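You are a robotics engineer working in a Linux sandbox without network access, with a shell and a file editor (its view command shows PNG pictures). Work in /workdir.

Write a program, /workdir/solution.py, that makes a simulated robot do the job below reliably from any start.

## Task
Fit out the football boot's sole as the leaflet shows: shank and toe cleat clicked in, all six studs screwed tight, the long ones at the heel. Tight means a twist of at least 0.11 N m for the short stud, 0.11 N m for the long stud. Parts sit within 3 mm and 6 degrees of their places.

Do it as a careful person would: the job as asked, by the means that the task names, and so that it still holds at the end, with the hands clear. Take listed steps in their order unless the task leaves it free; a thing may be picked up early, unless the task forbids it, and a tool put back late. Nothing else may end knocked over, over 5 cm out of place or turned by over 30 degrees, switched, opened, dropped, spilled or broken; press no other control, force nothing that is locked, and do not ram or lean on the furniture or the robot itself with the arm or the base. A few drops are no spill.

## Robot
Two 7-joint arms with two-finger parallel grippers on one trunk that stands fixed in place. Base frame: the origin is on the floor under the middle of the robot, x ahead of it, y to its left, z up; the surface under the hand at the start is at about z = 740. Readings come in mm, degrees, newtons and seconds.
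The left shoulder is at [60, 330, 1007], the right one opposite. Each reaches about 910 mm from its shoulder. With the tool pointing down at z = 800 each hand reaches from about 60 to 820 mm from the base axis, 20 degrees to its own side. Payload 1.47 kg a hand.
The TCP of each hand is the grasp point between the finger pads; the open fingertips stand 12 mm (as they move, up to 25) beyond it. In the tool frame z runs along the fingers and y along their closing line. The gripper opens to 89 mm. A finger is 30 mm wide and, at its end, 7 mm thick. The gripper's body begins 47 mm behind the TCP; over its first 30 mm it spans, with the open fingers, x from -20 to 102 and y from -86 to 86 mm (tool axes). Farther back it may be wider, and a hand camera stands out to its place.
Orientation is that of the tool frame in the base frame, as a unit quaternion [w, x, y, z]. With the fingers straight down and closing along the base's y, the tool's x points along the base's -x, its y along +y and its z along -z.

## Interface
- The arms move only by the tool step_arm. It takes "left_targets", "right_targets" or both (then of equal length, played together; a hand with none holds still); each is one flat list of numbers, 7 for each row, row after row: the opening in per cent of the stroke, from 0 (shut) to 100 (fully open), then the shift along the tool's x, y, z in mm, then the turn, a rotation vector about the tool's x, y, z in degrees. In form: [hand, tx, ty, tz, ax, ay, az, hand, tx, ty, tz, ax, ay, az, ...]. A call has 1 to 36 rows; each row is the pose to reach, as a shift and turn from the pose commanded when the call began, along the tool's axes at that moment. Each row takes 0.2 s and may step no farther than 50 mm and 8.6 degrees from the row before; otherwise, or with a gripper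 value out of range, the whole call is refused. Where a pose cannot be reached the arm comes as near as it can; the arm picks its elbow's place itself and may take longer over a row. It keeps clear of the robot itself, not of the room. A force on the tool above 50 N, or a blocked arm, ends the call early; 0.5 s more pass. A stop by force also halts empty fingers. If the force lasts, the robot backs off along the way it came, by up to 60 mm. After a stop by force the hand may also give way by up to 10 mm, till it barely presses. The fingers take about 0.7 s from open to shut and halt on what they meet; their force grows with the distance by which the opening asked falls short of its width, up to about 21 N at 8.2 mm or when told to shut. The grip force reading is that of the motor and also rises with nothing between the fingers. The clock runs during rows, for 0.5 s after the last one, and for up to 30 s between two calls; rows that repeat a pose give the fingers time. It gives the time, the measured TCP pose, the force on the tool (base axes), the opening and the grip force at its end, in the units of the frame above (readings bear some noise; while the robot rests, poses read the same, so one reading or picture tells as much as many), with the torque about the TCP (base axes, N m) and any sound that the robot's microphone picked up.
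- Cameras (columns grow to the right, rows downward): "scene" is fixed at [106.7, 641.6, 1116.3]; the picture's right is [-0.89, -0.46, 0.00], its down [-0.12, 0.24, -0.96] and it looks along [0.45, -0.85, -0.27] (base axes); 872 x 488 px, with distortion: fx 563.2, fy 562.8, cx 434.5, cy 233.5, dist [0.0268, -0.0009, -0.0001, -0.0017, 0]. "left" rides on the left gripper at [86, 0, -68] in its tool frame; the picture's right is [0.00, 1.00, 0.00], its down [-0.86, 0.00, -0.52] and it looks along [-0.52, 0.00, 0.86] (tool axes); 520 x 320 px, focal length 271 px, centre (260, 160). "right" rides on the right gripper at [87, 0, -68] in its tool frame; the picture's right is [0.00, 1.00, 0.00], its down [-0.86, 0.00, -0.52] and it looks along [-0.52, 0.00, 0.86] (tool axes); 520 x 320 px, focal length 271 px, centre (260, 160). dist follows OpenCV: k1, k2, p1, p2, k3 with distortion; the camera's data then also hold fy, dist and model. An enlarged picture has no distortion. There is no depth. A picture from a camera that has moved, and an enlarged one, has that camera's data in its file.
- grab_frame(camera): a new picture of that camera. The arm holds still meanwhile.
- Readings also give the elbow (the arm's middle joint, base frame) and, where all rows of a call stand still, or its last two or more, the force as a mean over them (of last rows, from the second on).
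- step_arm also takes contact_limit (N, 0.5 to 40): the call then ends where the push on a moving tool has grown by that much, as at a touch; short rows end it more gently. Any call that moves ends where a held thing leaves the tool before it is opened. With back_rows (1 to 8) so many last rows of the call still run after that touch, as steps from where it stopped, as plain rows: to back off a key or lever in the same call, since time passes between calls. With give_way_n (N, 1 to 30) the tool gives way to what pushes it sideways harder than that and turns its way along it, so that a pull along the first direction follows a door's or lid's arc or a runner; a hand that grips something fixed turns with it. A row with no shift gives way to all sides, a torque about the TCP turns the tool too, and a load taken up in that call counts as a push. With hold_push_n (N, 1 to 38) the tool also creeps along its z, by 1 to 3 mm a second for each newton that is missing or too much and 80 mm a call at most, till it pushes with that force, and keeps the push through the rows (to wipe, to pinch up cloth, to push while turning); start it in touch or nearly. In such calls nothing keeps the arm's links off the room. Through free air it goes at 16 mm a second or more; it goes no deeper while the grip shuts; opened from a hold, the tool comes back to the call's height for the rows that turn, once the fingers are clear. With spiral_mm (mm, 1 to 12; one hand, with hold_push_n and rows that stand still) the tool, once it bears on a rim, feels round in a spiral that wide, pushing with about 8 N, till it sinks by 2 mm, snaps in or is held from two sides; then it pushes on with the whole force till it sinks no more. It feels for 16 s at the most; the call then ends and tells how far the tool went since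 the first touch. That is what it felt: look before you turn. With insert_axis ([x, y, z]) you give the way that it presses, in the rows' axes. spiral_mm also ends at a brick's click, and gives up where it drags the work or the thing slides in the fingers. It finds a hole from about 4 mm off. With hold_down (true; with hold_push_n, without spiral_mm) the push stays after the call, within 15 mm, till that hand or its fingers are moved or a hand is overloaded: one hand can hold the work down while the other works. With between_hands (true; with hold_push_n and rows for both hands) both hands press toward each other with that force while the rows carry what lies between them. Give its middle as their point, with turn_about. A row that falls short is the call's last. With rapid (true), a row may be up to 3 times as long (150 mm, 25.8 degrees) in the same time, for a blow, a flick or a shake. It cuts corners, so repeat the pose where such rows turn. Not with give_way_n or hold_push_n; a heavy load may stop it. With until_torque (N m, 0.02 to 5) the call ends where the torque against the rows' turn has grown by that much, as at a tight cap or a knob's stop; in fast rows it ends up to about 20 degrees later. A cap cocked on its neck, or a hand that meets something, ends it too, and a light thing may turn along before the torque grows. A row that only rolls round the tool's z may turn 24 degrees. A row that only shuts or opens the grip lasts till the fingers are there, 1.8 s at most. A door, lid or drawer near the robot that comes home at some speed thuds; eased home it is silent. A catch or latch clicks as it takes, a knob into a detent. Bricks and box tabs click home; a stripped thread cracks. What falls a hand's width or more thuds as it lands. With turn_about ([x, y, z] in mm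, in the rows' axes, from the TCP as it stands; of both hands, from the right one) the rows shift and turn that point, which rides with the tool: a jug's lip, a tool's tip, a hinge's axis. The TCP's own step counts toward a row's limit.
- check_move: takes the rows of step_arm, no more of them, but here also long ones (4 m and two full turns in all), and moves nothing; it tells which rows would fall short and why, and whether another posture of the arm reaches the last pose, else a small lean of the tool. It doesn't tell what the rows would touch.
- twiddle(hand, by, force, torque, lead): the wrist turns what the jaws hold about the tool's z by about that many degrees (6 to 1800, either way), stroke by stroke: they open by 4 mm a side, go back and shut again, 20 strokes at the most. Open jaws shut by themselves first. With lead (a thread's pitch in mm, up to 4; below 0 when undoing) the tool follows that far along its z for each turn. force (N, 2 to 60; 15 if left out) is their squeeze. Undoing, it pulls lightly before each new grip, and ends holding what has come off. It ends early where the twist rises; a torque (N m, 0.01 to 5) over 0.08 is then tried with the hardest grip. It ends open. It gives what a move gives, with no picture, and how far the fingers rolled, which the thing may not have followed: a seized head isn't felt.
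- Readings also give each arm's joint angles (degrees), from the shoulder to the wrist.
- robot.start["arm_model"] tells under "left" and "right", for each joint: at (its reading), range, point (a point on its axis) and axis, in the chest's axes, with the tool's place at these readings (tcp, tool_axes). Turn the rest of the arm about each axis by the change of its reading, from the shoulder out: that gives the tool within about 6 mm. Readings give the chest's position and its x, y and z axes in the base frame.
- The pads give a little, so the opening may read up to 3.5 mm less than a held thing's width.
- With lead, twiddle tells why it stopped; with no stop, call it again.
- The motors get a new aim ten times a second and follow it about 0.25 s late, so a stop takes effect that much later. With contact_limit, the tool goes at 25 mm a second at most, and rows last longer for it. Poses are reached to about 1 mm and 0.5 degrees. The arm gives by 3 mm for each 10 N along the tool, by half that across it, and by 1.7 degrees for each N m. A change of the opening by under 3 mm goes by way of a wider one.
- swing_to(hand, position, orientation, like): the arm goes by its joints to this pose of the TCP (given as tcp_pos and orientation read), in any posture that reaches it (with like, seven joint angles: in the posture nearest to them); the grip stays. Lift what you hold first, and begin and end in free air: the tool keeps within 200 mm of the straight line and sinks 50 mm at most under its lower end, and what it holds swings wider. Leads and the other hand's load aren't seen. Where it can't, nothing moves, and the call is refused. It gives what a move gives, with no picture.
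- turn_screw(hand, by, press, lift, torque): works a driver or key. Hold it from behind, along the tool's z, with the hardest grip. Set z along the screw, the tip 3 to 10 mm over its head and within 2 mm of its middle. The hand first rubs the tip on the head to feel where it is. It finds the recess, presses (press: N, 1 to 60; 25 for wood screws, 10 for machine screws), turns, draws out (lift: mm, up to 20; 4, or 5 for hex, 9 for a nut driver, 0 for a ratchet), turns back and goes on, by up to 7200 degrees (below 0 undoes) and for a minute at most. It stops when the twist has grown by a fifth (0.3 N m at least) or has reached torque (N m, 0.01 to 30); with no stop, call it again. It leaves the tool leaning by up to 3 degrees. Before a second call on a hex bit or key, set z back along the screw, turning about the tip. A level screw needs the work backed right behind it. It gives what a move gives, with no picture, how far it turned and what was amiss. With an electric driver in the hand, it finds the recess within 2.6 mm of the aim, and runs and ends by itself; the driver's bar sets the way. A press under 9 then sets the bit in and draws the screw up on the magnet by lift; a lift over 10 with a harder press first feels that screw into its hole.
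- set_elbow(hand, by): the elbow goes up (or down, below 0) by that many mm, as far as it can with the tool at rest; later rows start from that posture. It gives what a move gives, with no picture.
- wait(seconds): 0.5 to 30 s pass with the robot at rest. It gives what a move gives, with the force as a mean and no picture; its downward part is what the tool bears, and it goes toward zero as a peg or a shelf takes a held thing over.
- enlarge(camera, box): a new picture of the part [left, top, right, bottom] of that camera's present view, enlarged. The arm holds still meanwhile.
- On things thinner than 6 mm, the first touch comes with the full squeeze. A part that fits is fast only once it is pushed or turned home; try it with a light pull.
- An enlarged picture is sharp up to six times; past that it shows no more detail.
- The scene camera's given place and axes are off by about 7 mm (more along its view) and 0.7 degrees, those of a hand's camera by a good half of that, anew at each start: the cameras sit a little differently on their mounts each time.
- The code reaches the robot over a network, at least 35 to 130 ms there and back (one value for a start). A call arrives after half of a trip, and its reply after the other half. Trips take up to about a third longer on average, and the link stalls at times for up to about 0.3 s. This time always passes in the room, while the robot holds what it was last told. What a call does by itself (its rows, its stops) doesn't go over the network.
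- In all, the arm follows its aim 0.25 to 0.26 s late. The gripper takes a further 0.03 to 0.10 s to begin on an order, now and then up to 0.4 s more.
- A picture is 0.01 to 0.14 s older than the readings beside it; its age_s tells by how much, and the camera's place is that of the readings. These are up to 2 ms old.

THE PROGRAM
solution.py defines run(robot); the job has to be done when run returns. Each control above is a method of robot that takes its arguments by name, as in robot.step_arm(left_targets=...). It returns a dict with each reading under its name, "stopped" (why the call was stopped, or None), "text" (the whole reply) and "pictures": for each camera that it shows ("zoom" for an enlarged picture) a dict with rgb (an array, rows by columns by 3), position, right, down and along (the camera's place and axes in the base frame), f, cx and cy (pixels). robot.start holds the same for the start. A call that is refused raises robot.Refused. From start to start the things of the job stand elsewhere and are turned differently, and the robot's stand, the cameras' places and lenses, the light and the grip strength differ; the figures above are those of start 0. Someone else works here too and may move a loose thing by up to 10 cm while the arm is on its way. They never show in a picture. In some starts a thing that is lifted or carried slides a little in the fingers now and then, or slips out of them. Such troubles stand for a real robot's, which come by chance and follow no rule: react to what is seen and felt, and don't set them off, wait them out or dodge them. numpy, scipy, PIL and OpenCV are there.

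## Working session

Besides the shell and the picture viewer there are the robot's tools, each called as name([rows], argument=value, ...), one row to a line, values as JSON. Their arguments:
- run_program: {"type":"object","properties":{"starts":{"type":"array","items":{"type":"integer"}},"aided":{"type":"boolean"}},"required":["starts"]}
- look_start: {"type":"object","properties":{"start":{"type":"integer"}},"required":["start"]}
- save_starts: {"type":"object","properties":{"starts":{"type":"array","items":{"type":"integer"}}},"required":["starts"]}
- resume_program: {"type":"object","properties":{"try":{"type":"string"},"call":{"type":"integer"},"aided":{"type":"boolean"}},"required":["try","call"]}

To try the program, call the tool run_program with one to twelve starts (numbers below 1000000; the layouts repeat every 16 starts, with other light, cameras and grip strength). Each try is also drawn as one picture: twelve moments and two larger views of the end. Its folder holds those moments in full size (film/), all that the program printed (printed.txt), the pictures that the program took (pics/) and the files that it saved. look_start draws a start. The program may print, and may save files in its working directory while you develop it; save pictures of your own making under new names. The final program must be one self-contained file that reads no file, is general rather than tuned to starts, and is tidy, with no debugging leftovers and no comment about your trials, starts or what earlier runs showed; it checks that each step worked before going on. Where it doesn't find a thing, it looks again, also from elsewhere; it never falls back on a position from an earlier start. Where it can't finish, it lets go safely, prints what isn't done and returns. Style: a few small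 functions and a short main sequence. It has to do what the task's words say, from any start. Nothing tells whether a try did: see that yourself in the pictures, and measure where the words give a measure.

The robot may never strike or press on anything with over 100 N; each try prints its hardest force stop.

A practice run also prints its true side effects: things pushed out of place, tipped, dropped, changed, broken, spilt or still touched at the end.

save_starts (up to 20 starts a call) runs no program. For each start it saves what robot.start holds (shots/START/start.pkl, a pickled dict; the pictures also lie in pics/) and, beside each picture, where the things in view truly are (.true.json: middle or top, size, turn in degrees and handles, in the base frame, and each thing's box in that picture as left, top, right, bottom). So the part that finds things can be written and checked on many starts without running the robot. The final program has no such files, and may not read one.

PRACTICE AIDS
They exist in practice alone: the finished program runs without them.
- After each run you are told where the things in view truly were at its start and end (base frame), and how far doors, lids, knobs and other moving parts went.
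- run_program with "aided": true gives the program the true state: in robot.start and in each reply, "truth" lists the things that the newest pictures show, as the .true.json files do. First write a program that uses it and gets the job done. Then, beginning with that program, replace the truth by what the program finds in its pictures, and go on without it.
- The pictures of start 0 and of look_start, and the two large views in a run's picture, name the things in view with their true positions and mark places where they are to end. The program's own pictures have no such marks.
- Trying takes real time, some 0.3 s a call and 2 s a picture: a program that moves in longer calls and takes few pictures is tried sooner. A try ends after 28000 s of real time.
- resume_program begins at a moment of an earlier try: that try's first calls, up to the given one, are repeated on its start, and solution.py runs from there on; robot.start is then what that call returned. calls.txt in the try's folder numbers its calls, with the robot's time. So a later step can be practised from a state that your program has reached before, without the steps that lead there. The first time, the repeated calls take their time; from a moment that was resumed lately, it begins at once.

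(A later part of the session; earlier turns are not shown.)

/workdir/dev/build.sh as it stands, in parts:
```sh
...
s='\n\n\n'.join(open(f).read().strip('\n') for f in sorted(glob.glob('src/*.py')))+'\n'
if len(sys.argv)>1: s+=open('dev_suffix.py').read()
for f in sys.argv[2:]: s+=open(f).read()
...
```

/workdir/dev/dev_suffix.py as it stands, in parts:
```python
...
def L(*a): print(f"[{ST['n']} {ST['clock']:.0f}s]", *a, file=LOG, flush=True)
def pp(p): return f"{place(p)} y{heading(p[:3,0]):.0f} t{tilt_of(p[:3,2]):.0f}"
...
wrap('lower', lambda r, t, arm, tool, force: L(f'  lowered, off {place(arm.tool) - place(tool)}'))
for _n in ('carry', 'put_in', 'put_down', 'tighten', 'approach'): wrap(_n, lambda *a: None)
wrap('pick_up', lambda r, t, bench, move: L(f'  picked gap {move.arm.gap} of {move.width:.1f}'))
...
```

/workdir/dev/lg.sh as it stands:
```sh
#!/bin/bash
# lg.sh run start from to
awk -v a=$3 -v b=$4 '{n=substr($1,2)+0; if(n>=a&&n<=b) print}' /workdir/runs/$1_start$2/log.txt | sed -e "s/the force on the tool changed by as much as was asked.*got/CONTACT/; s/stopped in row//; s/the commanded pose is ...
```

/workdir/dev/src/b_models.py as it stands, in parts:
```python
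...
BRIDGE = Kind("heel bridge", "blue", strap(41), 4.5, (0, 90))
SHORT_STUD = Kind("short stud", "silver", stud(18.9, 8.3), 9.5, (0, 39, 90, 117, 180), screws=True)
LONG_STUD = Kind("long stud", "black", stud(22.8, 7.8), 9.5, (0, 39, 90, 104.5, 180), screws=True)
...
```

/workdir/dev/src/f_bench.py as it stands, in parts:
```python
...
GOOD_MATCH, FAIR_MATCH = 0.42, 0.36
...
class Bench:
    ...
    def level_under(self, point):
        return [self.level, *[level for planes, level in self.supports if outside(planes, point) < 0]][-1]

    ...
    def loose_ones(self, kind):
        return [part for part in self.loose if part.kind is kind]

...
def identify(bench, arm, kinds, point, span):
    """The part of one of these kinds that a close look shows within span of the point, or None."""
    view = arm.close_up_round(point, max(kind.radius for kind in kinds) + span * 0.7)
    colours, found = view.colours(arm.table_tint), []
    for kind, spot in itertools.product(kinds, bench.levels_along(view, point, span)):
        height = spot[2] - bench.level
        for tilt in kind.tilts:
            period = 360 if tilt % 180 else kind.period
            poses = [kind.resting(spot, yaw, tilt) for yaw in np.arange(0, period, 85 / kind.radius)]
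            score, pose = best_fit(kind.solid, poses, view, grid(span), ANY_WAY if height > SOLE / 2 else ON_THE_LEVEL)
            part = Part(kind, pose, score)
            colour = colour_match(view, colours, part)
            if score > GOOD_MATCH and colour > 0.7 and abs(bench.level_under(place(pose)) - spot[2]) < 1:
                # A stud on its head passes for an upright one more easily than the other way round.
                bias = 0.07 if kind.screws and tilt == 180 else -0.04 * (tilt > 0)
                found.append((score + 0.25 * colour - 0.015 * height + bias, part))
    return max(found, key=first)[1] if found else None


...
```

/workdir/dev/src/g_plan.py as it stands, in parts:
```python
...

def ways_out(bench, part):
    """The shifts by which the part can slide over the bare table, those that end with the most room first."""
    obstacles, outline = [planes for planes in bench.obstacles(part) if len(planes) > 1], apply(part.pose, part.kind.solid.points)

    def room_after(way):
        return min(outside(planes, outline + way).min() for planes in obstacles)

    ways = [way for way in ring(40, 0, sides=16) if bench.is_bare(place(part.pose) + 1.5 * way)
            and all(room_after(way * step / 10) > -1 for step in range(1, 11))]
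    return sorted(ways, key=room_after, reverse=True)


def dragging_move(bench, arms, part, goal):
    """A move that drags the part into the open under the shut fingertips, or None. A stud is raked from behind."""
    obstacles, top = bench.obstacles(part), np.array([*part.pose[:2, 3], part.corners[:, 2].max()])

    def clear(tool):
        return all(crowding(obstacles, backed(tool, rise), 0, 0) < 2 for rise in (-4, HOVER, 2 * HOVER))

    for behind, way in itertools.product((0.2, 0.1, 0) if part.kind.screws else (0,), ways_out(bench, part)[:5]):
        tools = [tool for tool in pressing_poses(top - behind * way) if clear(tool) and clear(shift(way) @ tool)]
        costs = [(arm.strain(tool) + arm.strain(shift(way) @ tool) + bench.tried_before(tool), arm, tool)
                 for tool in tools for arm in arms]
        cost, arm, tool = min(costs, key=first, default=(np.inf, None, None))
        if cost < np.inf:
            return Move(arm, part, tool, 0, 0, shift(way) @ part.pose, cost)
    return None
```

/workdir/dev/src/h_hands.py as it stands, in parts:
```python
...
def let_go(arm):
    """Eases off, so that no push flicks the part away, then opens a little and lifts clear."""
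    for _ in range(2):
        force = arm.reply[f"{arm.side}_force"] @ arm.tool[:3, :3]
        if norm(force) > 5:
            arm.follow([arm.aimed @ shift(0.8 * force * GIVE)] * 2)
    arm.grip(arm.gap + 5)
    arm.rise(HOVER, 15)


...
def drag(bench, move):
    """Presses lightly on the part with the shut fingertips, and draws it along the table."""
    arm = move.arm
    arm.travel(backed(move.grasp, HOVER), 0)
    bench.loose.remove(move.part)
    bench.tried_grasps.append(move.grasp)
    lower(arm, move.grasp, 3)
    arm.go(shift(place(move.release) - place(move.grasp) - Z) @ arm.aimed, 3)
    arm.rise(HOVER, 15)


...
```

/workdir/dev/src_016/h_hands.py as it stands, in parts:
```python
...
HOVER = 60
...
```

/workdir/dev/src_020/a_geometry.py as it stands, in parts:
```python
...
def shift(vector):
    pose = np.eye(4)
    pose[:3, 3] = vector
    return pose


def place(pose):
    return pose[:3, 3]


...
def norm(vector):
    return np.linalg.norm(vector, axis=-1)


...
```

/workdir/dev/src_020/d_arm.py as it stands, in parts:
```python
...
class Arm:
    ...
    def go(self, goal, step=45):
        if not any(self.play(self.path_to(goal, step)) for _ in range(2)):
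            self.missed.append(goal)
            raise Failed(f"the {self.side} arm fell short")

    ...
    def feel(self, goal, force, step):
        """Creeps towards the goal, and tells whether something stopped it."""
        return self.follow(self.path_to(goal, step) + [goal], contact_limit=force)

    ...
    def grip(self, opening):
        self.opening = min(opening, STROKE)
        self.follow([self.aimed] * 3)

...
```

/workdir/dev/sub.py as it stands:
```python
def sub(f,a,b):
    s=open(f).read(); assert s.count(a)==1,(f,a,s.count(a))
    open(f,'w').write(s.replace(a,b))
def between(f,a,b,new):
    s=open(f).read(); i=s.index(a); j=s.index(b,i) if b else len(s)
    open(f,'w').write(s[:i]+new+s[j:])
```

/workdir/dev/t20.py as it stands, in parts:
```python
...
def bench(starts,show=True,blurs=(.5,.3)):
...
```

```bash
cd /workdir; grep -h "DRAG\|no move" runs/022_start{13,3,12}/log.txt | cut -c1-210; grep -n -B6 -A3 "50\b.*N\|force on the tool went\|above" runs/022_start13/log.txt | grep -v identify | cut -c1-330 | head -20
```

```text
[81 203s] DRAG short stud t0 lean 44 roll -0.6 pos [-7.8 39.2  0. ] [[0.3, -0.2, 0.5], [0.0, -0.9, 2.6], [-0.2, 0.1, 0.2], [0.1, -0.3, -0.9]] -4.4
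[82 203s] DRAG moved [ 3.2 14.8 -1.1] t90
[97 250s] DRAG short stud t0 lean 24 roll -0.41 pos [ 22.2 -33.3   0. ] [[-0.5, 0.4, 2.2], [-0.4, 1.1, 3.9], [-0.5, 0.2, 0.8], [-0.2, -0.4, 3.4]] -1.1
[98 250s] DRAG moved [  4.  -20.5  -0.2] t117
[112 290s] DRAG failed the right arm was stopped: stopped in row 4 (right hand): the force on the tool passed its limit at 50 N (the readings are from after the stop); the commanded pose is now the measured one
[129 372s] DRAG long stud t0 lean 30 roll 0.0 pos [-39.2   7.8   0. ] [[0.0, 0.8, 1.7], [0.2, 0.4, -0.1], [-0.8, -0.3, -1.0], [0.8, -0.9, 0.1]] -2.9
[130 372s] DRAG moved [-18.8   9.5  -1.1] t90
[145 412s] DRAG short stud t0 lean 40 roll 0.64 pos [-39.2  -7.8   0. ] [[-0.6, -1.1, 3.9], [1.4, 0.1, 2.6], [-0.9, 0.3, 5.6], [0.7, -0.5, 2.4]] -1.2
[146 412s] DRAG moved [-14.8  -0.   -1.1] t90
[163 500s] DRAG long stud t104 lean 24 roll -0.41 pos [-39.2  -7.8   0. ] [[0.2, 0.6, 1.2], [0.2, -0.3, 3.4], [1.4, 2.4, 4.8], [-2.2, 3.1, 9.4]] -2.5
[164 500s] DRAG moved [-31.4  -9.   -0.7] t90
[77 194s] DRAG long stud t0 lean 40 roll 0.64 pos [  7.8 -39.2   0. ] [[0.7, -0.4, 0.4], [0.1, -0.1, 0.0], [0.3, -0.3, 0.4], [-0.2, -0.1, 0.1]] -3.5
[78 194s] DRAG moved [ 11.3 -13.5  -1.1] t90
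[98 250s] DRAG short stud t90 lean 32 roll -0.53 pos [39.2  7.8  0. ] [[-0.8, -0.4, 3.3], [0.8, 0.0, 5.2], [-1.5, -1.1, 8.3], [-1.1, -0.1, 3.3]] -1.4
[99 250s] DRAG failed lost
[116 296s] DRAG short stud t0 lean 40 roll -0.64 pos [39.2  7.8  0. ] [[1.5, 0.5, 2.4], [1.1, 0.4, 2.2], [0.1, 2.5, 5.2], [0.3, 0.0, 0.4]] -2.4
[117 296s] DRAG moved [14.7  5.7 -1.1] t90
[132 348s] DRAG short stud t90 lean 30 roll 0.0 pos [-33.3  22.2  -0. ] [[0.3, 0.2, 1.3], [-0.3, -3.0, 7.9], [-1.9, -1.5, 8.3], [-0.2, 0.0, 0.2]] -2.2
[133 348s] DRAG moved [-17.3   9.9   0. ] t90
[148 386s] DRAG short stud t0 lean 41 roll -0.63 pos [-39.2   7.8  -0. ] [[1.5, 0.3, 2.6], [0.8, -0.3, 4.0], [-0.6, -0.4, 0.1], [-0.3, -0.3, 0.3]] -2.3
[149 386s] DRAG moved [-15.5  -0.7  -1.1] t90
[80 214s] DRAG long stud t0 lean 40 roll 0.64 pos [-39.2  -7.8   0. ] [[-0.4, -0.7, 2.4], [0.0, 0.6, 2.9], [-0.1, 0.9, 0.5], [1.4, 0.4, -0.3]] -2.1
[81 214s] DRAG moved [-6.1  1.4 -0.7] t39
[96 293s] DRAG long stud t104 lean 25 roll 0.26 pos [39.2  7.8  0. ] [[-0.9, 0.6, 1.9], [0.5, 0.0, 0.2], [-0.4, 0.5, -0.1], [0.2, 0.1, 0.5]] -9.0
[97 293s] DRAG moved [23.2 14.2  0. ] t104
[112 331s] DRAG short stud t0 lean 41 roll 0.63 pos [-33.3 -22.2   0. ] [[0.4, 0.2, 1.8], [-0.1, 0.7, 4.0], [-0.6, -0.6, 1.7], [-0.2, -0.2, -0.1]] -3.2
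[113 331s] DRAG moved [-14.1  -4.9  -1.1] t90
[130 400s] DRAG short stud t0 lean 30 roll 0.0 pos [-33.3  22.2   0. ] [[0.3, -0.1, 2.8], [0.8, 0.1, 0.5], [0.3, -1.2, 1.9], [0.5, 0.6, 0.3]] -3.2
[131 400s] DRAG moved [-26.6  16.   -0.1] t180
[148 440s] DRAG short stud t0 lean 41 roll -0.63 pos [-39.2  -7.8  -0. ] [[0.7, 0.4, 2.1], [0.6, 1.4, 3.6], [-1.6, -1.0, 3.4], [-1.3, 0.4, -0.3]] -3.4
[149 440s] DRAG moved [-15.9   0.2  -1.1] t90
29-[97 250s] DRAG short stud t0 lean 24 roll -0.41 pos [ 22.2 -33.3   0. ] [[-0.5, 0.4, 2.2], [-0.4, 1.1, 3.9], [-0.5, 0.2, 0.8], [-0.2, -0.4, 3.4]] -1.1
31-[98 250s] DRAG moved [  4.  -20.5  -0.2] t117
33-[108 285s]     right step_arm {'contact_limit': 3} [399.8, -303.4, 776.9] F [1.0, -0.5, -0.9] gap 0.0 ["stopped in row 19 (right hand): the force on the tool changed by as much as was asked; the commanded pose now lies on the row's line, as far along as the tool got"]
34-[108 285s]   lowered, off [ 0.4 -1.2 -3. ]
35:[112 290s]     right step_arm {} [396.6, -293.9, 780.0] F [-0.4, -0.1, -0.1] gap 0.0 ['stopped in row 4 (right hand): the force on the tool passed its limit at 50 N (the readings are from after the stop); the commanded pose is now the measured one']
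36:[112 290s] DRAG failed the right arm was stopped: stopped in row 4 (right hand): the force on the tool passed its limit at 50 N (the readings are from after the stop); the commanded pose is now the measured one
38-[124 364s]     right step_arm {'contact_limit': 3} [346.5, -307.9, 789.8] F [-0.4, -0.1, 1.0] gap 0.0 ["stopped in row 16 (right hand): the force on the tool changed by as much as was asked; the commanded pose now lies on the row's line, as far along as the tool got"]
39-[124 364s]   lowered, off [ 0.6 -0.1 -1.5]
```

```bash
cd /workdir/dev; export OMP_NUM_THREADS=1 OPENBLAS_NUM_THREADS=1; python3 - <<'E'
from sub import *
sub('src/g_plan.py','for rise in (-4, HOVER, 2 * HOVER))','for rise in (0, HOVER, 2 * HOVER))')
sub('src/g_plan.py','ways_out(bench, part)[:5]','ways_out(bench, part)')
sub('src/h_hands.py','arm.go(shift(place(move.release) - place(move.grasp) - Z) @ arm.aimed, 3)','arm.feel(shift(place(move.release) - place(move.grasp) - Z) @ arm.aimed, 15, 3)')
sub('src/f_bench.py','''            if score > GOOD_MATCH and colour > 0.7 and abs(bench.level_under(place(pose)) - spot[2]) < 1:
''','''            if (score > GOOD_MATCH and colour > 0.7 and abs(bench.level_under(place(pose)) - spot[2]) < 1
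                    and all(norm(place(pose) - place(other.pose)) > 8 for other in bench.fitted)):
''')
E
python3 sm.py 020 113; ./lg.sh 020 113 235 330 190 | grep -v "identify\|lowered" | head -50
```

```text
== 113: done 12/11, [588 1746s] DO
    103 pick_up FAILED: the toe cleat did not come up
    108 on sole toe cleat False score 0.40 off [3.7 3.4 0. ] yaw 0.0
    138 put_in FAILED: the toe cleat did not go in
    188 spiral [-1.  -0.7 -5.8]  it sank and bears again, or is held from two sides; the commanded pos
    207 stopped in row 8 (left hand): the held thing left the tool; the commanded pose is now the measured one']
    207 carry FAILED: the left arm was stopped: stopped in row 8 (left hand): the held thing left the tool; the commanded pose is now the 
    212 on sole forefoot rail False score 0.19 off [ 1.8 -0.8  0. ] yaw 0.5
    267 heard: pop']
    279 heard: pop']
[235 406s] in hand forefoot rail score 0.67 slide [0.2 0. 0.3] pitch -0.0 gap 20.8 used False expected [418.9 31.1 900.2] y90 t0 
[240 415s] right {'contact_limit': 6} [418.6, 35, 901.8] F [0.2, 0.3, 0.6] gap 20.8 [" 17 (right hand): CONTACT"]
[243 418s] on sole forefoot rail True score 0.78 off [-0.1 0.2 0. ] yaw -0.3 
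[243 418s] DONE forefoot rail real 624
[243 418s] plan heel bridge at [395.8 295.3 744.7] y56 t0 left cost 7.5 tilt 0->0 roll [ 0. 23. 59.]->[ 0. 51. 25.] side 18 depth 3.0 w 20.8/35 to [445.1 136. 877.7] y-0 t0 0s
[248 427s] plan heel bridge at [396.4 295.5 744.7] y56 t0 left cost 7.0 tilt 0->0 roll [ 0. 23. 60.]->[ 0. 51. 25.] side 18 depth 3.0 w 20.8/35 to [445.1 136. 877.7] y-0 t0 0s
[257 441s] picked gap 20.7 of 20.8
[261 447s] in hand heel bridge score 0.67 slide [-0.9 0. 1.2] pitch -1.7 gap 20.7 used False expected [444.8 135.9 899.2] y-0 t0 
[266 456s] left {'contact_limit': 6} [462.8, 135.3, 901.3] F [-0.3, -0.4, 0.2] gap 20.7 [" 17 (left hand): CONTACT"]
[267 458s] left {} [462.6, 135.3, 901] F [0.9, 0.1, 0.7] gap 25.5 ['heard: pop']
[269 460s] on sole heel bridge True score 0.81 off [ 0. -0.6 0. ] yaw -0.1 
[269 460s] DONE heel bridge real 668
[269 460s] plan shank at [445. 92. 881.7] y89 t0 left cost 1.4 tilt 0->0 roll [ -0. 52. -59.]->[ -0. 52. -59.] side -0 depth 3.0 w 15.5/30 to [445. 92. 881.7] y90 t0 0s
[271 463s] plan shank at [444.9 92.5 881. ] y89 t1 left cost 1.0 tilt 1->0 roll [ -1. 52. -58.]->[ -0. 52. -59.] side -0 depth 3.0 w 15.5/30 to [445. 92. 881.7] y90 t0 0s
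[278 476s] left {} [444.9, 92.2, 903.8] F [-0.6, 1.3, 0.3] gap 16.1 ['heard: snap']
[279 478s] left {'contact_limit': 15} [445, 93, 916.2] F [-0.2, -0.5, -1] gap 16.1 ['heard: pop']
[280 479s] picked gap 16.1 of 15.5
[284 483s] in hand shank score 0.68 slide [-0.2 0. 0.2] pitch 0.1 gap 16.1 used False expected [445.5 92. 904. ] y90 t0 
[289 491s] left {'contact_limit': 6} [445.2, 91.9, 905.2] F [-1, 1.7, 0.3] gap 16.1 [" 15 (left hand): CONTACT"]
[290 493s] left {'hold_push_n': 14, 'spiral_mm': 4} [445, 92.2, 903.7] F [-0.6, 1, 0.4] gap 16.1 [' [-0.4, 0.3, -1.6]', 'heard: snap', ' 3 (left hand): SANK; ']
[293 496s] on sole shank True score 0.81 off [-0.3 0.2 0. ] yaw -0.1 
[293 496s] DONE shank real 706
[293 496s] plan short stud at [ 536.9 -113.6 749.7] y19 t0 right cost 1.2 tilt 0->0 roll [-0. 37. -5.]->[ -0. 55. -13.] side 0 depth 3.0 w 16.8/31 to [418.3 5.1 889.3] y30 t0 2s
[298 508s] plan short stud at [ 538.6 -112.6 749.7] y20 t0 right cost 0.7 tilt 0->0 roll [-0. 37. -4.]->[ -0. 55. -13.] side -0 depth 3.0 w 16.8/31 to [418.3 5.1 889.3] y30 t0 1s
[307 523s] picked gap 17.2 of 16.8
[311 529s] in hand short stud score 0.47 slide [ 1.3 -0. -0.8] pitch 0.6 gap 17.2 used False expected [418.1 4.5 911.7] y30 t0 
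[316 537s] right {'contact_limit': 6} [419.6, 5.7, 912.2] F [-0.3, 0.2, 0.6] gap 16.8 [" 16 (right hand): CONTACT"]
[317 543s] right {spiral} [419.3, 5.3, 911.9] F [0.1, 1, 1.1] gap 16.8 [' [-0.3, -0.4, -0.2]', ' 3 (right hand): SANK; ']
[320 546s] on sole short stud True score 0.65 off [ 0.4 -0.2 0. ] yaw 29.7 
[326 590s] right twiddle {'by': 540} [418.2, 4.6, 911.2] F [-0.2, 0.9, 0.3] gap 26.2 ['fingers rolled: 540.0', 'strokes: 5']
```

```bash
cd /workdir/dev; python3 - <<'E'
from sub import *
sub('src/h_hands.py','arm.grip(arm.gap + 5)','arm.grip(arm.gap + 4)')
sub('dev_suffix.py',"('carry', 'put_in', 'put_down', 'tighten', 'approach')","('carry', 'put_in', 'put_down', 'tighten', 'approach', 'drag')")
E
cat > x_force.py <<'E'


FORCED = set()
_plan2, _drag2 = plan, drag
def plan(bench, arms, kind, goal):
    if kind in (BRIDGE, SHORT_STUD, LONG_STUD) and kind.name not in FORCED:
        parts = [p for p in bench.loose_ones(kind) if p.pose[2, 3] < bench.level + 14]
        if parts:
            part = min(parts, key=lambda p: abs(p.pose[1, 3] - bench.boot[1, 3]))
            move = dragging_move(bench, arms, part, goal)
            if move:
                L('  forced drag', kind.name, pp(part.pose), move.arm.side); return move
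    return _plan2(bench, arms, kind, goal)
def drag(bench, move):
    FORCED.add(move.part.kind.name); _drag2(bench, move)
E
./build.sh dev x_force.py
```

```text
1438 lines
```

run_program(starts=[128,129,130,131,132,133,134,135,137,140,141,142], aided=true)

```text
start 128: the program ran to its end; ended at 2318 s after 684 calls; force stops 0; side effects: none; picture: runs/023_start128/film.png
truly, at the start (base frame, mm): forefoot rail middle [761.0, 55.0, 744.0], turned 154.0 degrees; forefoot rail middle [522.0, 222.0, 744.0], turned 22.0 degrees; heel bridge middle [501.0, 135.0, 744.0], turned -116.0 degrees; arch shank middle [697.0, 108.0, 746.0], turned 98.0 degrees; toe cleat middle [585.0, 101.0, 747.0], turned 21.0 degrees; short stud middle [405.0, -94.0, 750.0], turned 161.0 degrees; short stud middle [427.0, -332.0, 750.0], turned -177.0 degrees; short stud middle [655.0, -237.0, 750.0], turned 120.0 degrees; short stud middle [589.0, -325.0, 760.0], turned -39.0 degrees; long stud middle [505.0, -322.0, 752.0], turned 131.0 degrees; long stud middle [585.0, -418.0, 752.0], turned -113.0 degrees
truly, at the end (base frame, mm): forefoot rail middle [569.0, -121.0, 877.0], turned 90.0 degrees; forefoot rail middle [617.0, -121.0, 877.0], turned 90.0 degrees; heel bridge middle [594.0, -14.0, 877.0], turned -180.0 degrees; arch shank middle [595.0, -58.0, 879.0], turned 90.0 degrees; toe cleat middle [591.0, -177.0, 880.0], turned -89.0 degrees; short stud middle [618.0, -97.0, 885.0], turned 134.0 degrees; short stud middle [569.0, -145.0, 885.0], turned 103.0 degrees; short stud middle [618.0, -145.0, 885.0], turned 74.0 degrees; short stud middle [569.0, -97.0, 885.0], turned -135.0 degrees; long stud middle [616.0, -14.0, 887.0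], turned 74.0 degrees; long stud middle [575.0, -14.0, 887.0], turned 105.0 degrees; new roughing drum middle [465.0, 630.0, 758.0], turned -90.0 degrees; red scrap tray middle [625.0, 590.0, 760.0], turned -90.0 degrees; brass brush middle [595.0, 830.0, 844.0], turned -90.0 degrees; spindle guard middle [608.0, 830.0, 847.0], turned -90.0 degrees; worn roughing drum middle [595.0, 830.0, 800.0], turned -90.0 degrees
Trying again: the forefoot rail did not come up.
Trying again: the short stud is not where it was expected.
Trying again: the long stud is not where it was expected.

start 129: the program ran to its end; ended at 2409 s after 751 calls; force stops 0; side effects: none; picture: runs/023_start129/film.png
truly, at the start (base frame, mm): forefoot rail middle [326.0, 132.0, 744.0], turned -169.0 degrees; forefoot rail middle [290.0, 255.0, 744.0], turned -179.0 degrees; heel bridge middle [396.0, 296.0, 744.0], turned -124.0 degrees; arch shank middle [587.0, 207.0, 746.0], turned -2.0 degrees; toe cleat middle [565.0, 137.0, 747.0], turned -133.0 degrees; short stud middle [287.0, -102.0, 750.0], turned 133.0 degrees; short stud middle [324.0, -242.0, 750.0], turned -141.0 degrees; short stud middle [538.0, -112.0, 750.0], turned -160.0 degrees; short stud middle [439.0, -175.0, 760.0], turned -39.0 degrees; long stud middle [242.0, -115.0, 752.0], turned 154.0 degrees; long stud middle [565.0, -201.0, 752.0], turned 112.0 degrees
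truly, at the end (base frame, mm): forefoot rail middle [468.0, 30.0, 877.0], turned 90.0 degrees; forefoot rail middle [419.0, 29.0, 877.0], turned 89.0 degrees; heel bridge middle [445.0, 137.0, 877.0], turned -180.0 degrees; arch shank middle [445.0, 92.0, 879.0], turned -90.0 degrees; toe cleat middle [441.0, -27.0, 880.0], turned -90.0 degrees; short stud middle [467.0, 53.0, 885.0], turned 120.0 degrees; short stud middle [467.0, 5.0, 885.0], turned 104.0 degrees; short stud middle [418.0, 5.0, 885.0], turned 104.0 degrees; short stud middle [418.0, 53.0, 885.0], turned -106.0 degrees; long stud middle [465.0, 136.0, 887.0], turned -169.0 degrees; long stud middle [424.0, 136.0, 887.0], turned 74.0 degrees; red scrap tray middle [475.0, 740.0, 760.0], turned -90.0 degrees; new roughing drum middle [315.0, 780.0, 758.0], turned -90.0 degrees
Trying again: the toe cleat did not come up.
Trying again: the short stud is not where it was expected.
Trying again: the long stud is not where it was expected.
Trying again: the right arm was stopped: stopped in row 2 (right hand): the arm was blocked (forearm on something outside); the commanded pose is now the measured one.
Trying again: the right arm fell short.

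start 130: the program ran to its end; ended at 2334 s after 725 calls; force stops 0; side effects: none; picture: runs/023_start130/film.png
truly, at the start (base frame, mm): forefoot rail middle [430.0, 65.0, 744.0], turned -1.0 degrees; forefoot rail middle [462.0, 142.0, 744.0], turned -176.0 degrees; heel bridge middle [527.0, 146.0, 744.0], turned -83.0 degrees; arch shank middle [661.0, 163.0, 746.0], turned 90.0 degrees; toe cleat middle [622.0, 196.0, 747.0], turned 88.0 degrees; short stud middle [541.0, -229.0, 760.0], turned -90.0 degrees; short stud middle [398.0, -298.0, 750.0], turned -163.0 degrees; short stud middle [654.0, -200.0, 750.0], turned 116.0 degrees; short stud middle [589.0, -275.0, 760.0], turned -39.0 degrees; long stud middle [466.0, -255.0, 752.0], turned -87.0 degrees; long stud middle [743.0, -218.0, 752.0], turned 142.0 degrees
truly, at the end (base frame, mm): forefoot rail middle [618.0, -71.0, 877.0], turned 90.0 degrees; forefoot rail middle [568.0, -71.0, 877.0], turned 90.0 degrees; heel bridge middle [595.0, 36.0, 877.0], turned -1.0 degrees; arch shank middle [595.0, -8.0, 879.0], turned 90.0 degrees; toe cleat middle [591.0, -127.0, 880.0], turned 90.0 degrees; short stud middle [569.0, -47.0, 885.0], turned 164.0 degrees; short stud middle [569.0, -95.0, 885.0], turned 103.0 degrees; short stud middle [618.0, -47.0, 885.0], turned 17.0 degrees; short stud middle [618.0, -95.0, 885.0], turned 167.0 degrees; long stud middle [574.0, 36.0, 887.0], turned 165.0 degrees; long stud middle [615.0, 36.0, 887.0], turned 138.0 degrees; new roughing drum middle [465.0, 680.0, 758.0], turned -90.0 degrees; red scrap tray middle [625.0, 640.0, 760.0], turned -90.0 degrees; brass brush middle [595.0, 880.0, 844.0], turned -90.0 degrees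; spindle guard middle [608.0, 880.0, 847.0], turned -90.0 degrees; worn roughing drum middle [595.0, 880.0, 800.0], turned -90.0 degrees
Trying again: the toe cleat did not go in.
Trying again: the short stud is not where it was expected.
Trying again: the long stud is not where it was expected.

start 131: the program ran to its end; ended at 1816 s after 603 calls; force stops 0; side effects: none; picture: runs/023_start131/film.png
truly, at the start (base frame, mm): forefoot rail middle [487.0, 172.0, 744.0], turned -175.0 degrees; forefoot rail middle [566.0, 270.0, 744.0], turned 68.0 degrees; heel bridge middle [380.0, 201.0, 744.0], turned -104.0 degrees; arch shank middle [580.0, 179.0, 746.0], turned 77.0 degrees; toe cleat middle [603.0, 69.0, 747.0], turned 180.0 degrees; short stud middle [407.0, -133.0, 748.0], turned -31.0 degrees; short stud middle [410.0, -269.0, 750.0], turned 161.0 degrees; short stud middle [464.0, -130.0, 748.0], turned -2.0 degrees; short stud middle [566.0, -155.0, 750.0], turned 7.0 degrees; long stud middle [441.0, -225.0, 762.0], turned -22.0 degrees; long stud middle [646.0, -205.0, 752.0], turned -135.0 degrees
truly, at the end (base frame, mm): forefoot rail middle [313.0, -61.0, 750.0], turned -150.0 degrees; forefoot rail middle [518.0, -21.0, 877.0], turned 90.0 degrees; heel bridge middle [380.0, 201.0, 744.0], turned -104.0 degrees; arch shank middle [495.0, 42.0, 879.0], turned -90.0 degrees; toe cleat middle [491.0, -77.0, 880.0], turned -90.0 degrees; short stud middle [407.0, -133.0, 748.0], turned -31.0 degrees; short stud middle [410.0, -269.0, 750.0], turned 161.0 degrees; short stud middle [464.0, -130.0, 748.0], turned -2.0 degrees; short stud middle [566.0, -155.0, 750.0], turned 7.0 degrees; long stud middle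 [441.0, -225.0, 762.0], turned -22.0 degrees; long stud middle [646.0, -205.0, 752.0], turned -135.0 degrees; red scrap tray middle [525.0, 690.0, 760.0], turned -90.0 degrees; new roughing drum middle [365.0, 730.0, 758.0], turned -90.0 degrees; spindle guard middle [508.0, 930.0, 847.0], turned -90.0 degrees
Trying again: the forefoot rail did not come up.
Trying again: the left arm was stopped: stopped in row 10 (left hand): the held thing left the tool; the commanded pose is now the measured one.
Trying again: the looks at the forefoot rail disagree.
Trying again: the looks at the forefoot rail disagree.
Trying again: the looks at the forefoot rail disagree.
Trying again: the looks at the forefoot rail disagree.
Trying again: the looks at the forefoot rail disagree.
Trying again: the looks at the forefoot rail disagree.
Trying again: the looks at the forefoot rail disagree.
Trying again: the looks at the forefoot rail disagree.
Trying again: the looks at the forefoot rail disagree.
Trying again: the looks at the forefoot rail disagree.
Trying again: the looks at the forefoot rail disagree.
Trying again: the looks at the forefoot rail disagree.
Trying again: the looks at the forefoot rail disagree.
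Stopped, as the forefoot rail could not be fitted. Not done: forefoot rail, heel bridge, short stud, short stud, short stud, short stud, long stud, long stud.

start 132: the program ran to its end; ended at 2363 s after 688 calls; force stops 0; side effects: none; picture: runs/023_start132/film.png
truly, at the start (base frame, mm): forefoot rail middle [337.0, -49.0, 744.0], turned 136.0 degrees; forefoot rail middle [343.0, 124.0, 744.0], turned 64.0 degrees; heel bridge middle [545.0, 152.0, 744.0], turned -98.0 degrees; arch shank middle [612.0, 301.0, 746.0], turned -162.0 degrees; toe cleat middle [548.0, 90.0, 747.0], turned -124.0 degrees; short stud middle [338.0, -119.0, 750.0], turned 107.0 degrees; short stud middle [392.0, -393.0, 750.0], turned -8.0 degrees; short stud middle [491.0, -216.0, 748.0], turned 102.0 degrees; short stud middle [548.0, -286.0, 750.0], turned -157.0 degrees; long stud middle [402.0, -329.0, 749.0], turned 43.0 degrees; long stud middle [489.0, -371.0, 762.0], turned -5.0 degrees
truly, at the end (base frame, mm): forefoot rail middle [518.0, -120.0, 877.0], turned -90.0 degrees; forefoot rail middle [469.0, -120.0, 877.0], turned 90.0 degrees; heel bridge middle [495.0, -14.0, 877.0], turned 0.0 degrees; arch shank middle [495.0, -58.0, 879.0], turned 90.0 degrees; toe cleat middle [491.0, -177.0, 880.0], turned -90.0 degrees; short stud middle [469.0, -97.0, 885.0], turned 44.0 degrees; short stud middle [518.0, -145.0, 885.0], turned -77.0 degrees; short stud middle [518.0, -97.0, 885.0], turned 165.0 degrees; short stud middle [469.0, -145.0, 885.0], turned 108.0 degrees; long stud middle [516.0, -14.0, 887.0], turned -43.0 degrees; long stud middle [475.0, -14.0, 887.0], turned -75.0 degrees; red scrap tray middle [525.0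, 590.0, 760.0], turned -90.0 degrees
Trying again: the short stud is not where it was expected.
Trying again: the long stud is not where it was expected.

start 133: the program ran to its end; ended at 2040 s after 586 calls; force stops 0; side effects: none; picture: runs/023_start133/film.png
truly, at the start (base frame, mm): forefoot rail middle [342.0, 10.0, 744.0], turned 76.0 degrees; forefoot rail middle [625.0, 193.0, 744.0], turned 74.0 degrees; heel bridge middle [574.0, 321.0, 744.0], turned -55.0 degrees; arch shank middle [678.0, 301.0, 746.0], turned 118.0 degrees; toe cleat middle [730.0, 255.0, 747.0], turned -141.0 degrees; short stud middle [455.0, 4.0, 750.0], turned 133.0 degrees; short stud middle [415.0, -189.0, 750.0], turned 54.0 degrees; short stud middle [539.0, -129.0, 760.0], turned -56.0 degrees; short stud middle [539.0, -175.0, 760.0], turned -39.0 degrees; long stud middle [377.0, -139.0, 752.0], turned -168.0 degrees; long stud middle [458.0, -250.0, 750.0], turned -81.0 degrees
truly, at the end (base frame, mm): forefoot rail middle [568.0, 29.0, 877.0], turned 90.0 degrees; forefoot rail middle [518.0, 29.0, 877.0], turned -90.0 degrees; heel bridge middle [545.0, 137.0, 877.0], turned 0.0 degrees; arch shank middle [545.0, 92.0, 879.0], turned 90.0 degrees; toe cleat middle [541.0, -27.0, 880.0], turned -90.0 degrees; short stud middle [567.0, 53.0, 885.0], turned -165.0 degrees; short stud middle [518.0, 5.0, 885.0], turned -15.0 degrees; short stud middle [518.0, 53.0, 885.0], turned -74.0 degrees; short stud middle [567.0, 5.0, 885.0], turned -134.0 degrees; long stud middle [524.0, 136.0, 887.0], turned 133.0 degrees; long stud middle [565.0, 136.0, 887.0], turned -13.0 degrees
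Trying again: the long stud is not where it was expected.

start 134: the program ran to its end; ended at 2018 s after 616 calls; force stops 0; side effects: none; picture: runs/023_start134/film.png
truly, at the start (base frame, mm): forefoot rail middle [553.0, 146.0, 744.0], turned 153.0 degrees; forefoot rail middle [348.0, 275.0, 744.0], turned 49.0 degrees; heel bridge middle [418.0, 246.0, 744.0], turned -73.0 degrees; arch shank middle [601.0, 418.0, 746.0], turned -59.0 degrees; toe cleat middle [572.0, 326.0, 747.0], turned 154.0 degrees; short stud middle [291.0, 29.0, 750.0], turned -3.0 degrees; short stud middle [391.0, -221.0, 760.0], turned -73.0 degrees; short stud middle [353.0, 13.0, 750.0], turned 127.0 degrees; short stud middle [439.0, -175.0, 760.0], turned -39.0 degrees; long stud middle [281.0, -34.0, 752.0], turned -66.0 degrees; long stud middle [527.0, -227.0, 752.0], turned 62.0 degrees
truly, at the end (base frame, mm): forefoot rail middle [468.0, 29.0, 877.0], turned 90.0 degrees; forefoot rail middle [418.0, 29.0, 877.0], turned -90.0 degrees; heel bridge middle [445.0, 136.0, 877.0], turned 0.0 degrees; arch shank middle [445.0, 92.0, 879.0], turned -90.0 degrees; toe cleat middle [441.0, -27.0, 880.0], turned 90.0 degrees; short stud middle [467.0, 53.0, 885.0], turned -107.0 degrees; short stud middle [467.0, 5.0, 885.0], turned 167.0 degrees; short stud middle [419.0, 53.0, 885.0], turned 111.0 degrees; short stud middle [418.0, 5.0, 885.0], turned -134.0 degrees; long stud middle [466.0, 136.0, 887.0], turned -163.0 degrees; long stud middle [424.0, 136.0, 887.0], turned 16.0 degrees
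Trying again: the shank did not come up.
Trying again: the short stud is not where it was expected.
Trying again: the long stud is not where it was expected.

start 135: the program ran to its end; ended at 2278 s after 665 calls; force stops 0; side effects: none; picture: runs/023_start135/film.png
truly, at the start (base frame, mm): forefoot rail middle [535.0, 280.0, 744.0], turned 109.0 degrees; forefoot rail middle [523.0, 134.0, 744.0], turned 133.0 degrees; heel bridge middle [761.0, 231.0, 744.0], turned -64.0 degrees; arch shank middle [686.0, 327.0, 746.0], turned -122.0 degrees; toe cleat middle [786.0, 122.0, 747.0], turned 103.0 degrees; short stud middle [493.0, -60.0, 750.0], turned -178.0 degrees; short stud middle [529.0, -315.0, 750.0], turned 162.0 degrees; short stud middle [639.0, -179.0, 760.0], turned -56.0 degrees; short stud middle [639.0, -225.0, 760.0], turned -39.0 degrees; long stud middle [480.0, -237.0, 752.0], turned -95.0 degrees; long stud middle [639.0, -271.0, 762.0], turned -5.0 degrees
truly, at the end (base frame, mm): forefoot rail middle [619.0, -21.0, 877.0], turned 90.0 degrees; forefoot rail middle [668.0, -21.0, 877.0], turned 90.0 degrees; heel bridge middle [645.0, 86.0, 877.0], turned 0.0 degrees; arch shank middle [645.0, 42.0, 879.0], turned 90.0 degrees; toe cleat middle [641.0, -77.0, 880.0], turned 90.0 degrees; short stud middle [667.0, 3.0, 885.0], turned -12.0 degrees; short stud middle [618.0, -45.0, 885.0], turned 105.0 degrees; short stud middle [618.0, 3.0, 885.0], turned -76.0 degrees; short stud middle [667.0, -45.0, 885.0], turned -135.0 degrees; long stud middle [666.0, 86.0, 887.0], turned -107.0 degrees; long stud middle [625.0, 86.0, 887.0], turned -75.0 degrees; red scrap tray middle [675.0, 690.0, 760.0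], turned -90.0 degrees
Trying again: the long stud is not where it was expected.

start 137: the program ran to its end; ended at 2509 s after 778 calls; force stops 0; side effects: none; picture: runs/023_start137/film.png
truly, at the start (base frame, mm): forefoot rail middle [626.0, 258.0, 744.0], turned 81.0 degrees; forefoot rail middle [468.0, 304.0, 744.0], turned -137.0 degrees; heel bridge middle [542.0, 155.0, 744.0], turned -87.0 degrees; arch shank middle [448.0, 214.0, 746.0], turned -109.0 degrees; toe cleat middle [706.0, 10.0, 747.0], turned 166.0 degrees; short stud middle [422.0, -163.0, 750.0], turned 45.0 degrees; short stud middle [410.0, -351.0, 750.0], turned 136.0 degrees; short stud middle [526.0, -177.0, 750.0], turned 32.0 degrees; short stud middle [539.0, -275.0, 760.0], turned -39.0 degrees; long stud middle [358.0, -281.0, 752.0], turned -81.0 degrees; long stud middle [539.0, -321.0, 762.0], turned -5.0 degrees
truly, at the end (base frame, mm): forefoot rail middle [567.0, -70.0, 877.0], turned -90.0 degrees; forefoot rail middle [518.0, -71.0, 877.0], turned 90.0 degrees; heel bridge middle [545.0, 36.0, 877.0], turned 1.0 degrees; arch shank middle [545.0, -8.0, 879.0], turned 90.0 degrees; toe cleat middle [541.0, -127.0, 880.0], turned 91.0 degrees; short stud middle [568.0, -47.0, 885.0], turned -103.0 degrees; short stud middle [519.0, -95.0, 885.0], turned 46.0 degrees; short stud middle [519.0, -47.0, 885.0], turned 105.0 degrees; short stud middle [568.0, -95.0, 885.0], turned -134.0 degrees; long stud middle [565.0, 36.0, 887.0], turned -140.0 degrees; long stud middle [524.0, 36.0, 887.0], turned -73.0 degrees
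Trying again: the toe cleat did not go in.
Trying again: the short stud is not where it was expected.
Trying again: the short stud does not sit in its place.
Trying again: the long stud is not where it was expected.

start 140: the program ran to its end; ended at 2116 s after 767 calls; force stops 0; side effects: none; picture: runs/023_start140/film.png
truly, at the start (base frame, mm): forefoot rail middle [347.0, 145.0, 744.0], turned -144.0 degrees; forefoot rail middle [585.0, 212.0, 744.0], turned -150.0 degrees; heel bridge middle [413.0, 229.0, 744.0], turned -113.0 degrees; arch shank middle [610.0, 307.0, 746.0], turned -166.0 degrees; toe cleat middle [666.0, 278.0, 747.0], turned 39.0 degrees; short stud middle [353.0, -10.0, 750.0], turned -120.0 degrees; short stud middle [411.0, -252.0, 750.0], turned -105.0 degrees; short stud middle [415.0, -46.0, 750.0], turned -8.0 degrees; short stud middle [489.0, -175.0, 760.0], turned -39.0 degrees; long stud middle [350.0, -169.0, 752.0], turned 76.0 degrees; long stud middle [529.0, -228.0, 749.0], turned -62.0 degrees
truly, at the end (base frame, mm): forefoot rail middle [469.0, 29.0, 877.0], turned 90.0 degrees; forefoot rail middle [518.0, 29.0, 877.0], turned 90.0 degrees; heel bridge middle [495.0, 136.0, 877.0], turned -180.0 degrees; arch shank middle [495.0, 92.0, 879.0], turned 90.0 degrees; toe cleat middle [491.0, -27.0, 880.0], turned 90.0 degrees; short stud middle [338.0, 0.0, 749.0], turned -123.0 degrees; short stud middle [468.0, 5.0, 885.0], turned 165.0 degrees; short stud middle [468.0, 53.0, 885.0], turned 45.0 degrees; short stud middle [517.0, 5.0, 885.0], turned -133.0 degrees; long stud middle [350.0, -169.0, 752.0], turned 76.0 degrees; long stud middle [529.0, -228.0, 749.0],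 turned -62.0 degrees
Trying again: the short stud is not where it was expected.
Trying again: the looks at the short stud disagree.
Trying again: the looks at the short stud disagree.
Trying again: the looks at the short stud disagree.
Trying again: the looks at the short stud disagree.
Trying again: the looks at the short stud disagree.
Trying again: the looks at the short stud disagree.
Trying again: the looks at the short stud disagree.
Trying again: the looks at the short stud disagree.
Trying again: the looks at the short stud disagree.
Trying again: the looks at the short stud disagree.
Trying again: the looks at the short stud disagree.
Trying again: the looks at the short stud disagree.
Trying again: the looks at the short stud disagree.
Trying again: the looks at the short stud disagree.
Trying again: the looks at the short stud disagree.
Trying again: the looks at the short stud disagree.
Stopped, as the short stud could not be fitted. Not done: short stud, long stud, long stud.

start 141: the program ran to its end; ended at 2488 s after 732 calls; force stops 0; side effects: none; picture: runs/023_start141/film.png
truly, at the start (base frame, mm): forefoot rail middle [399.0, -41.0, 744.0], turned -103.0 degrees; forefoot rail middle [333.0, 176.0, 744.0], turned -58.0 degrees; heel bridge middle [419.0, 135.0, 744.0], turned -95.0 degrees; arch shank middle [709.0, 123.0, 746.0], turned 159.0 degrees; toe cleat middle [562.0, 185.0, 747.0], turned -106.0 degrees; short stud middle [354.0, -159.0, 750.0], turned 25.0 degrees; short stud middle [392.0, -286.0, 748.0], turned 175.0 degrees; short stud middle [589.0, -168.0, 750.0], turned 41.0 degrees; short stud middle [547.0, -198.0, 750.0], turned -172.0 degrees; long stud middle [339.0, -306.0, 752.0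], turned 101.0 degrees; long stud middle [470.0, -382.0, 749.0], turned -20.0 degrees
truly, at the end (base frame, mm): forefoot rail middle [468.0, -70.0, 877.0], turned -90.0 degrees; forefoot rail middle [518.0, -71.0, 877.0], turned -90.0 degrees; heel bridge middle [495.0, 36.0, 877.0], turned -1.0 degrees; arch shank middle [495.0, -8.0, 879.0], turned 90.0 degrees; toe cleat middle [491.0, -127.0, 880.0], turned -90.0 degrees; short stud middle [469.0, -47.0, 885.0], turned 45.0 degrees; short stud middle [518.0, -47.0, 885.0], turned 46.0 degrees; short stud middle [469.0, -95.0, 885.0], turned 47.0 degrees; short stud middle [518.0, -95.0, 885.0], turned 164.0 degrees; long stud middle [515.0, 36.0, 887.0], turned 13.0 degrees; long stud middle [474.0, 36.0, 887.0], turned -17.0 degrees; red scrap tray middle [525.0, 640.0, 760.0], turned -90.0 degrees; new roughing drum middle [365.0, 680.0, 758.0], turned -90.0 degrees; clamp flange middle [495.0, 880.0, 862.0], turned -90.0 degrees; spindle guard middle [508.0, 880.0, 847.0], turned -90.0 degrees; brass brush middle [495.0, 880.0, 844.0], turned -90.0 degrees
Trying again: the long stud is not where it was expected.

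start 142: the program ran to its end; ended at 771 s after 302 calls; force stops 0; side effects: none; picture: runs/023_start142/film.png
truly, at the start (base frame, mm): forefoot rail middle [657.0, -140.0, 744.0], turned 97.0 degrees; forefoot rail middle [361.0, 36.0, 744.0], turned 17.0 degrees; heel bridge middle [588.0, 107.0, 744.0], turned -121.0 degrees; arch shank middle [656.0, 45.0, 746.0], turned 75.0 degrees; toe cleat middle [666.0, -18.0, 747.0], turned -111.0 degrees; short stud middle [461.0, -277.0, 750.0], turned -55.0 degrees; short stud middle [512.0, -416.0, 750.0], turned -111.0 degrees; short stud middle [683.0, -219.0, 750.0], turned -96.0 degrees; short stud middle [645.0, -232.0, 750.0], turned -89.0 degrees; long stud middle [344.0, -242.0, 752.0], turned 9.0 degrees; long stud middle [670.0, -399.0, 752.0], turned -40.0 degrees
truly, at the end (base frame, mm): forefoot rail middle [600.0, -147.0, 752.0], turned 39.0 degrees; forefoot rail middle [567.0, -121.0, 877.0], turned 90.0 degrees; heel bridge middle [588.0, 107.0, 744.0], turned -121.0 degrees; arch shank middle [545.0, -58.0, 879.0], turned 90.0 degrees; toe cleat middle [541.0, -177.0, 880.0], turned -90.0 degrees; short stud middle [461.0, -277.0, 750.0], turned -55.0 degrees; short stud middle [512.0, -416.0, 750.0], turned -111.0 degrees; short stud middle [683.0, -219.0, 750.0], turned -96.0 degrees; short stud middle [645.0, -232.0, 750.0], turned -89.0 degrees; long stud middle [344.0, -242.0, 752.0], turned 9.0 degrees; long stud middle [670.0, -399.0, 752.0], turned -40.0 degrees; new roughing drum middle [415.0, 630.0, 758.0], turned -90.0 degrees; red scrap tray middle [575.0, 590.0, 760.0], turned -90.0 degrees; spindle guard middle [558.0, 830.0, 847.0], turned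 -90.0 degrees; brass brush middle [545.0, 830.0, 844.0], turned -90.0 degrees; worn roughing drum middle [545.0, 830.0, 800.0], turned -90.0 degrees
Trying again: the right arm was stopped: stopped in row 6 (right hand): the held thing left the tool; the commanded pose is now the measured one.
Trying again: the fingers cannot get at the forefoot rail.
Trying again: the fingers cannot get at the forefoot rail.
Trying again: the fingers cannot get at the forefoot rail.
Trying again: the fingers cannot get at the forefoot rail.
Trying again: the fingers cannot get at the forefoot rail.
Trying again: the fingers cannot get at the forefoot rail.
Trying again: the fingers cannot get at the forefoot rail.
Trying again: the fingers cannot get at the forefoot rail.
Trying again: the fingers cannot get at the forefoot rail.
Trying again: the fingers cannot get at the forefoot rail.
Trying again: the fingers cannot get at the forefoot rail.
Trying again: the fingers cannot get at the forefoot rail.
Trying again: the fingers cannot get at the forefoot rail.
Trying again: the fingers cannot get at the forefoot rail.
Trying again: the fingers cannot get at the forefoot rail.
Trying again: the fingers cannot get at the forefoot rail.
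Stopped, as the forefoot rail could not be fitted. Not done: forefoot rail, heel bridge, short stud, short stud, short stud, short stud, long stud, long stud.
```

```bash
cd /workdir/dev
grep -n "FAILED" ../runs/023_start131/log.txt | head -4 | cut -c1-120; n=$(grep "looks at" ../runs/023_start131/log.txt | head -1 | sed 's/^\[\([0-9]*\).*/\1/'); ./lg.sh 023 131 $((n-32)) $((n+22)) 215 | grep "identify\|plan\|FAILED"
```

```text
37:[127 232s] pick_up FAILED: the forefoot rail did not come up
63:[203 407s] carry FAILED: the left arm was stopped: stopped in row 10 (left hand): the held thing left the tool; the c
77:[229 530s] approach FAILED: the looks at the forefoot rail disagree
100:[291 796s] approach FAILED: the looks at the forefoot rail disagree
[203 407s] carry FAILED: the left arm was stopped: 10 (left hand): the held thing left the tool; 
[209 414s] identify ['forefoot rail'] [468.6 -20.9 877.7] -> none best 0.27 | true [518, -21, 877] y90 t0 4s
[212 421s] identify [514. 204.5 748.2] -> forefoot rail 0.72 [483.3 221.1 750.6] y-29 t90 | true [486, 222, 750] y-29 t90 2s
[212 421s] plan forefoot rail at [483.3 221.1 750.6] y-29 t90 left cost 1.6 tilt 0->0 roll [ 0. 30. 1.]->[ 0. 32. 12.] side 0 depth 3.0 w 24.9/39 to [313.1 -60.9 750.6] y-60 t90 47s
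[217 461s] identify [483.3 221.1 750.6] -> forefoot rail 0.72 [486. 222.6 750.6] y151 t90 | true [486, 222, 750] y-29 t90 1s
[217 461s] plan forefoot rail at [486. 222.6 750.6] y151 t90 left cost 17.4 tilt 20->46 roll [27. 43. 42.]->[-126. 34. 160.] side 8 depth 2.0 w 69.0/83 to [ 353.1 -200.9 748.5] y60 t24 7s
[221 475s] identify [486. 222.6 750.6] -> forefoot rail 0.68 [485.2 221.2 750.6] y-29 t90 | true [486, 222, 750] y-29 t90 1s
[221 475s] plan forefoot rail at [485.2 221.2 750.6] y-29 t90 left cost 1.6 tilt 0->0 roll [ 0. 30. 1.]->[ 0. 32. 12.] side -0 depth 3.0 w 24.9/39 to [313.1 -60.9 750.6] y-60 t90 40s
[225 511s] identify [485.2 221.2 750.6] -> forefoot rail 0.74 [485.9 222.8 750.6] y151 t90 | true [486, 222, 750] y-29 t90 1s
[225 511s] plan forefoot rail at [485.9 222.8 750.6] y151 t90 left cost 17.4 tilt 20->46 roll [27. 43. 42.]->[-126. 34. 160.] side 8 depth 2.0 w 69.0/83 to [ 353.1 -200.9 748.5] y60 t24 11s
[229 530s] identify [485.9 222.8 750.6] -> forefoot rail 0.69 [485. 221.2 750.6] y-29 t90 | true [486, 222, 750] y-29 t90 1s
[229 530s] plan forefoot rail at [485. 221.2 750.6] y-29 t90 left cost 1.6 tilt 0->0 roll [ 0. 30. 0.]->[ 0. 32. 12.] side -0 depth 3.0 w 24.9/39 to [313.1 -60.9 750.6] y-60 t90 42s
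[229 530s] approach FAILED: the looks at the forefoot rail disagree
[235 569s] identify ['forefoot rail'] [468.6 -20.9 877.7] -> none best 0.27 | true [518, -21, 877] y90 t0 3s
[235 569s] plan forefoot rail at [485. 221.2 750.6] y-29 t90 left cost 1.6 tilt 0->0 roll [ 0. 30. 0.]->[ 0. 32. 12.] side -0 depth 3.0 w 24.9/39 to [313.1 -60.9 750.6] y-60 t90 43s
[240 608s] identify [485. 221.2 750.6] -> forefoot rail 0.75 [486. 222.6 750.6] y151 t90 | true [486, 222, 750] y-29 t90 1s
[240 608s] plan forefoot rail at [486. 222.6 750.6] y151 t90 left cost 17.4 tilt 20->46 roll [27. 43. 42.]->[-126. 34. 160.] side 8 depth 2.0 w 69.0/83 to [ 353.1 -200.9 748.5] y60 t24 10s
[244 625s] identify [486. 222.6 750.6] -> forefoot rail 0.68 [485.2 221.1 750.6] y-29 t90 | true [486, 222, 750] y-29 t90 1s
[244 625s] plan forefoot rail at [485.2 221.1 750.6] y-29 t90 left cost 1.5 tilt 5->5 roll [ 9. 31. 65.]->[ 0. 30. 1.] side -0 depth 3.0 w 69.0/83 to [393.1 319.1 750.6] y-90 t90 39s
[246 657s] identify [485.2 221.1 750.6] -> forefoot rail 0.73 [485.1 221.2 750.6] y-29 t90 | true [486, 222, 750] y-29 t90 1s
[246 657s] plan forefoot rail at [485.1 221.2 750.6] y-29 t90 left cost 1.2 tilt 0->0 roll [ 0. 29. 76.]->[-0. 31. -3.] side 0 depth 3.0 w 69.0/83 to [313.1 -60.9 750.6] y-150 t90 41s
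```

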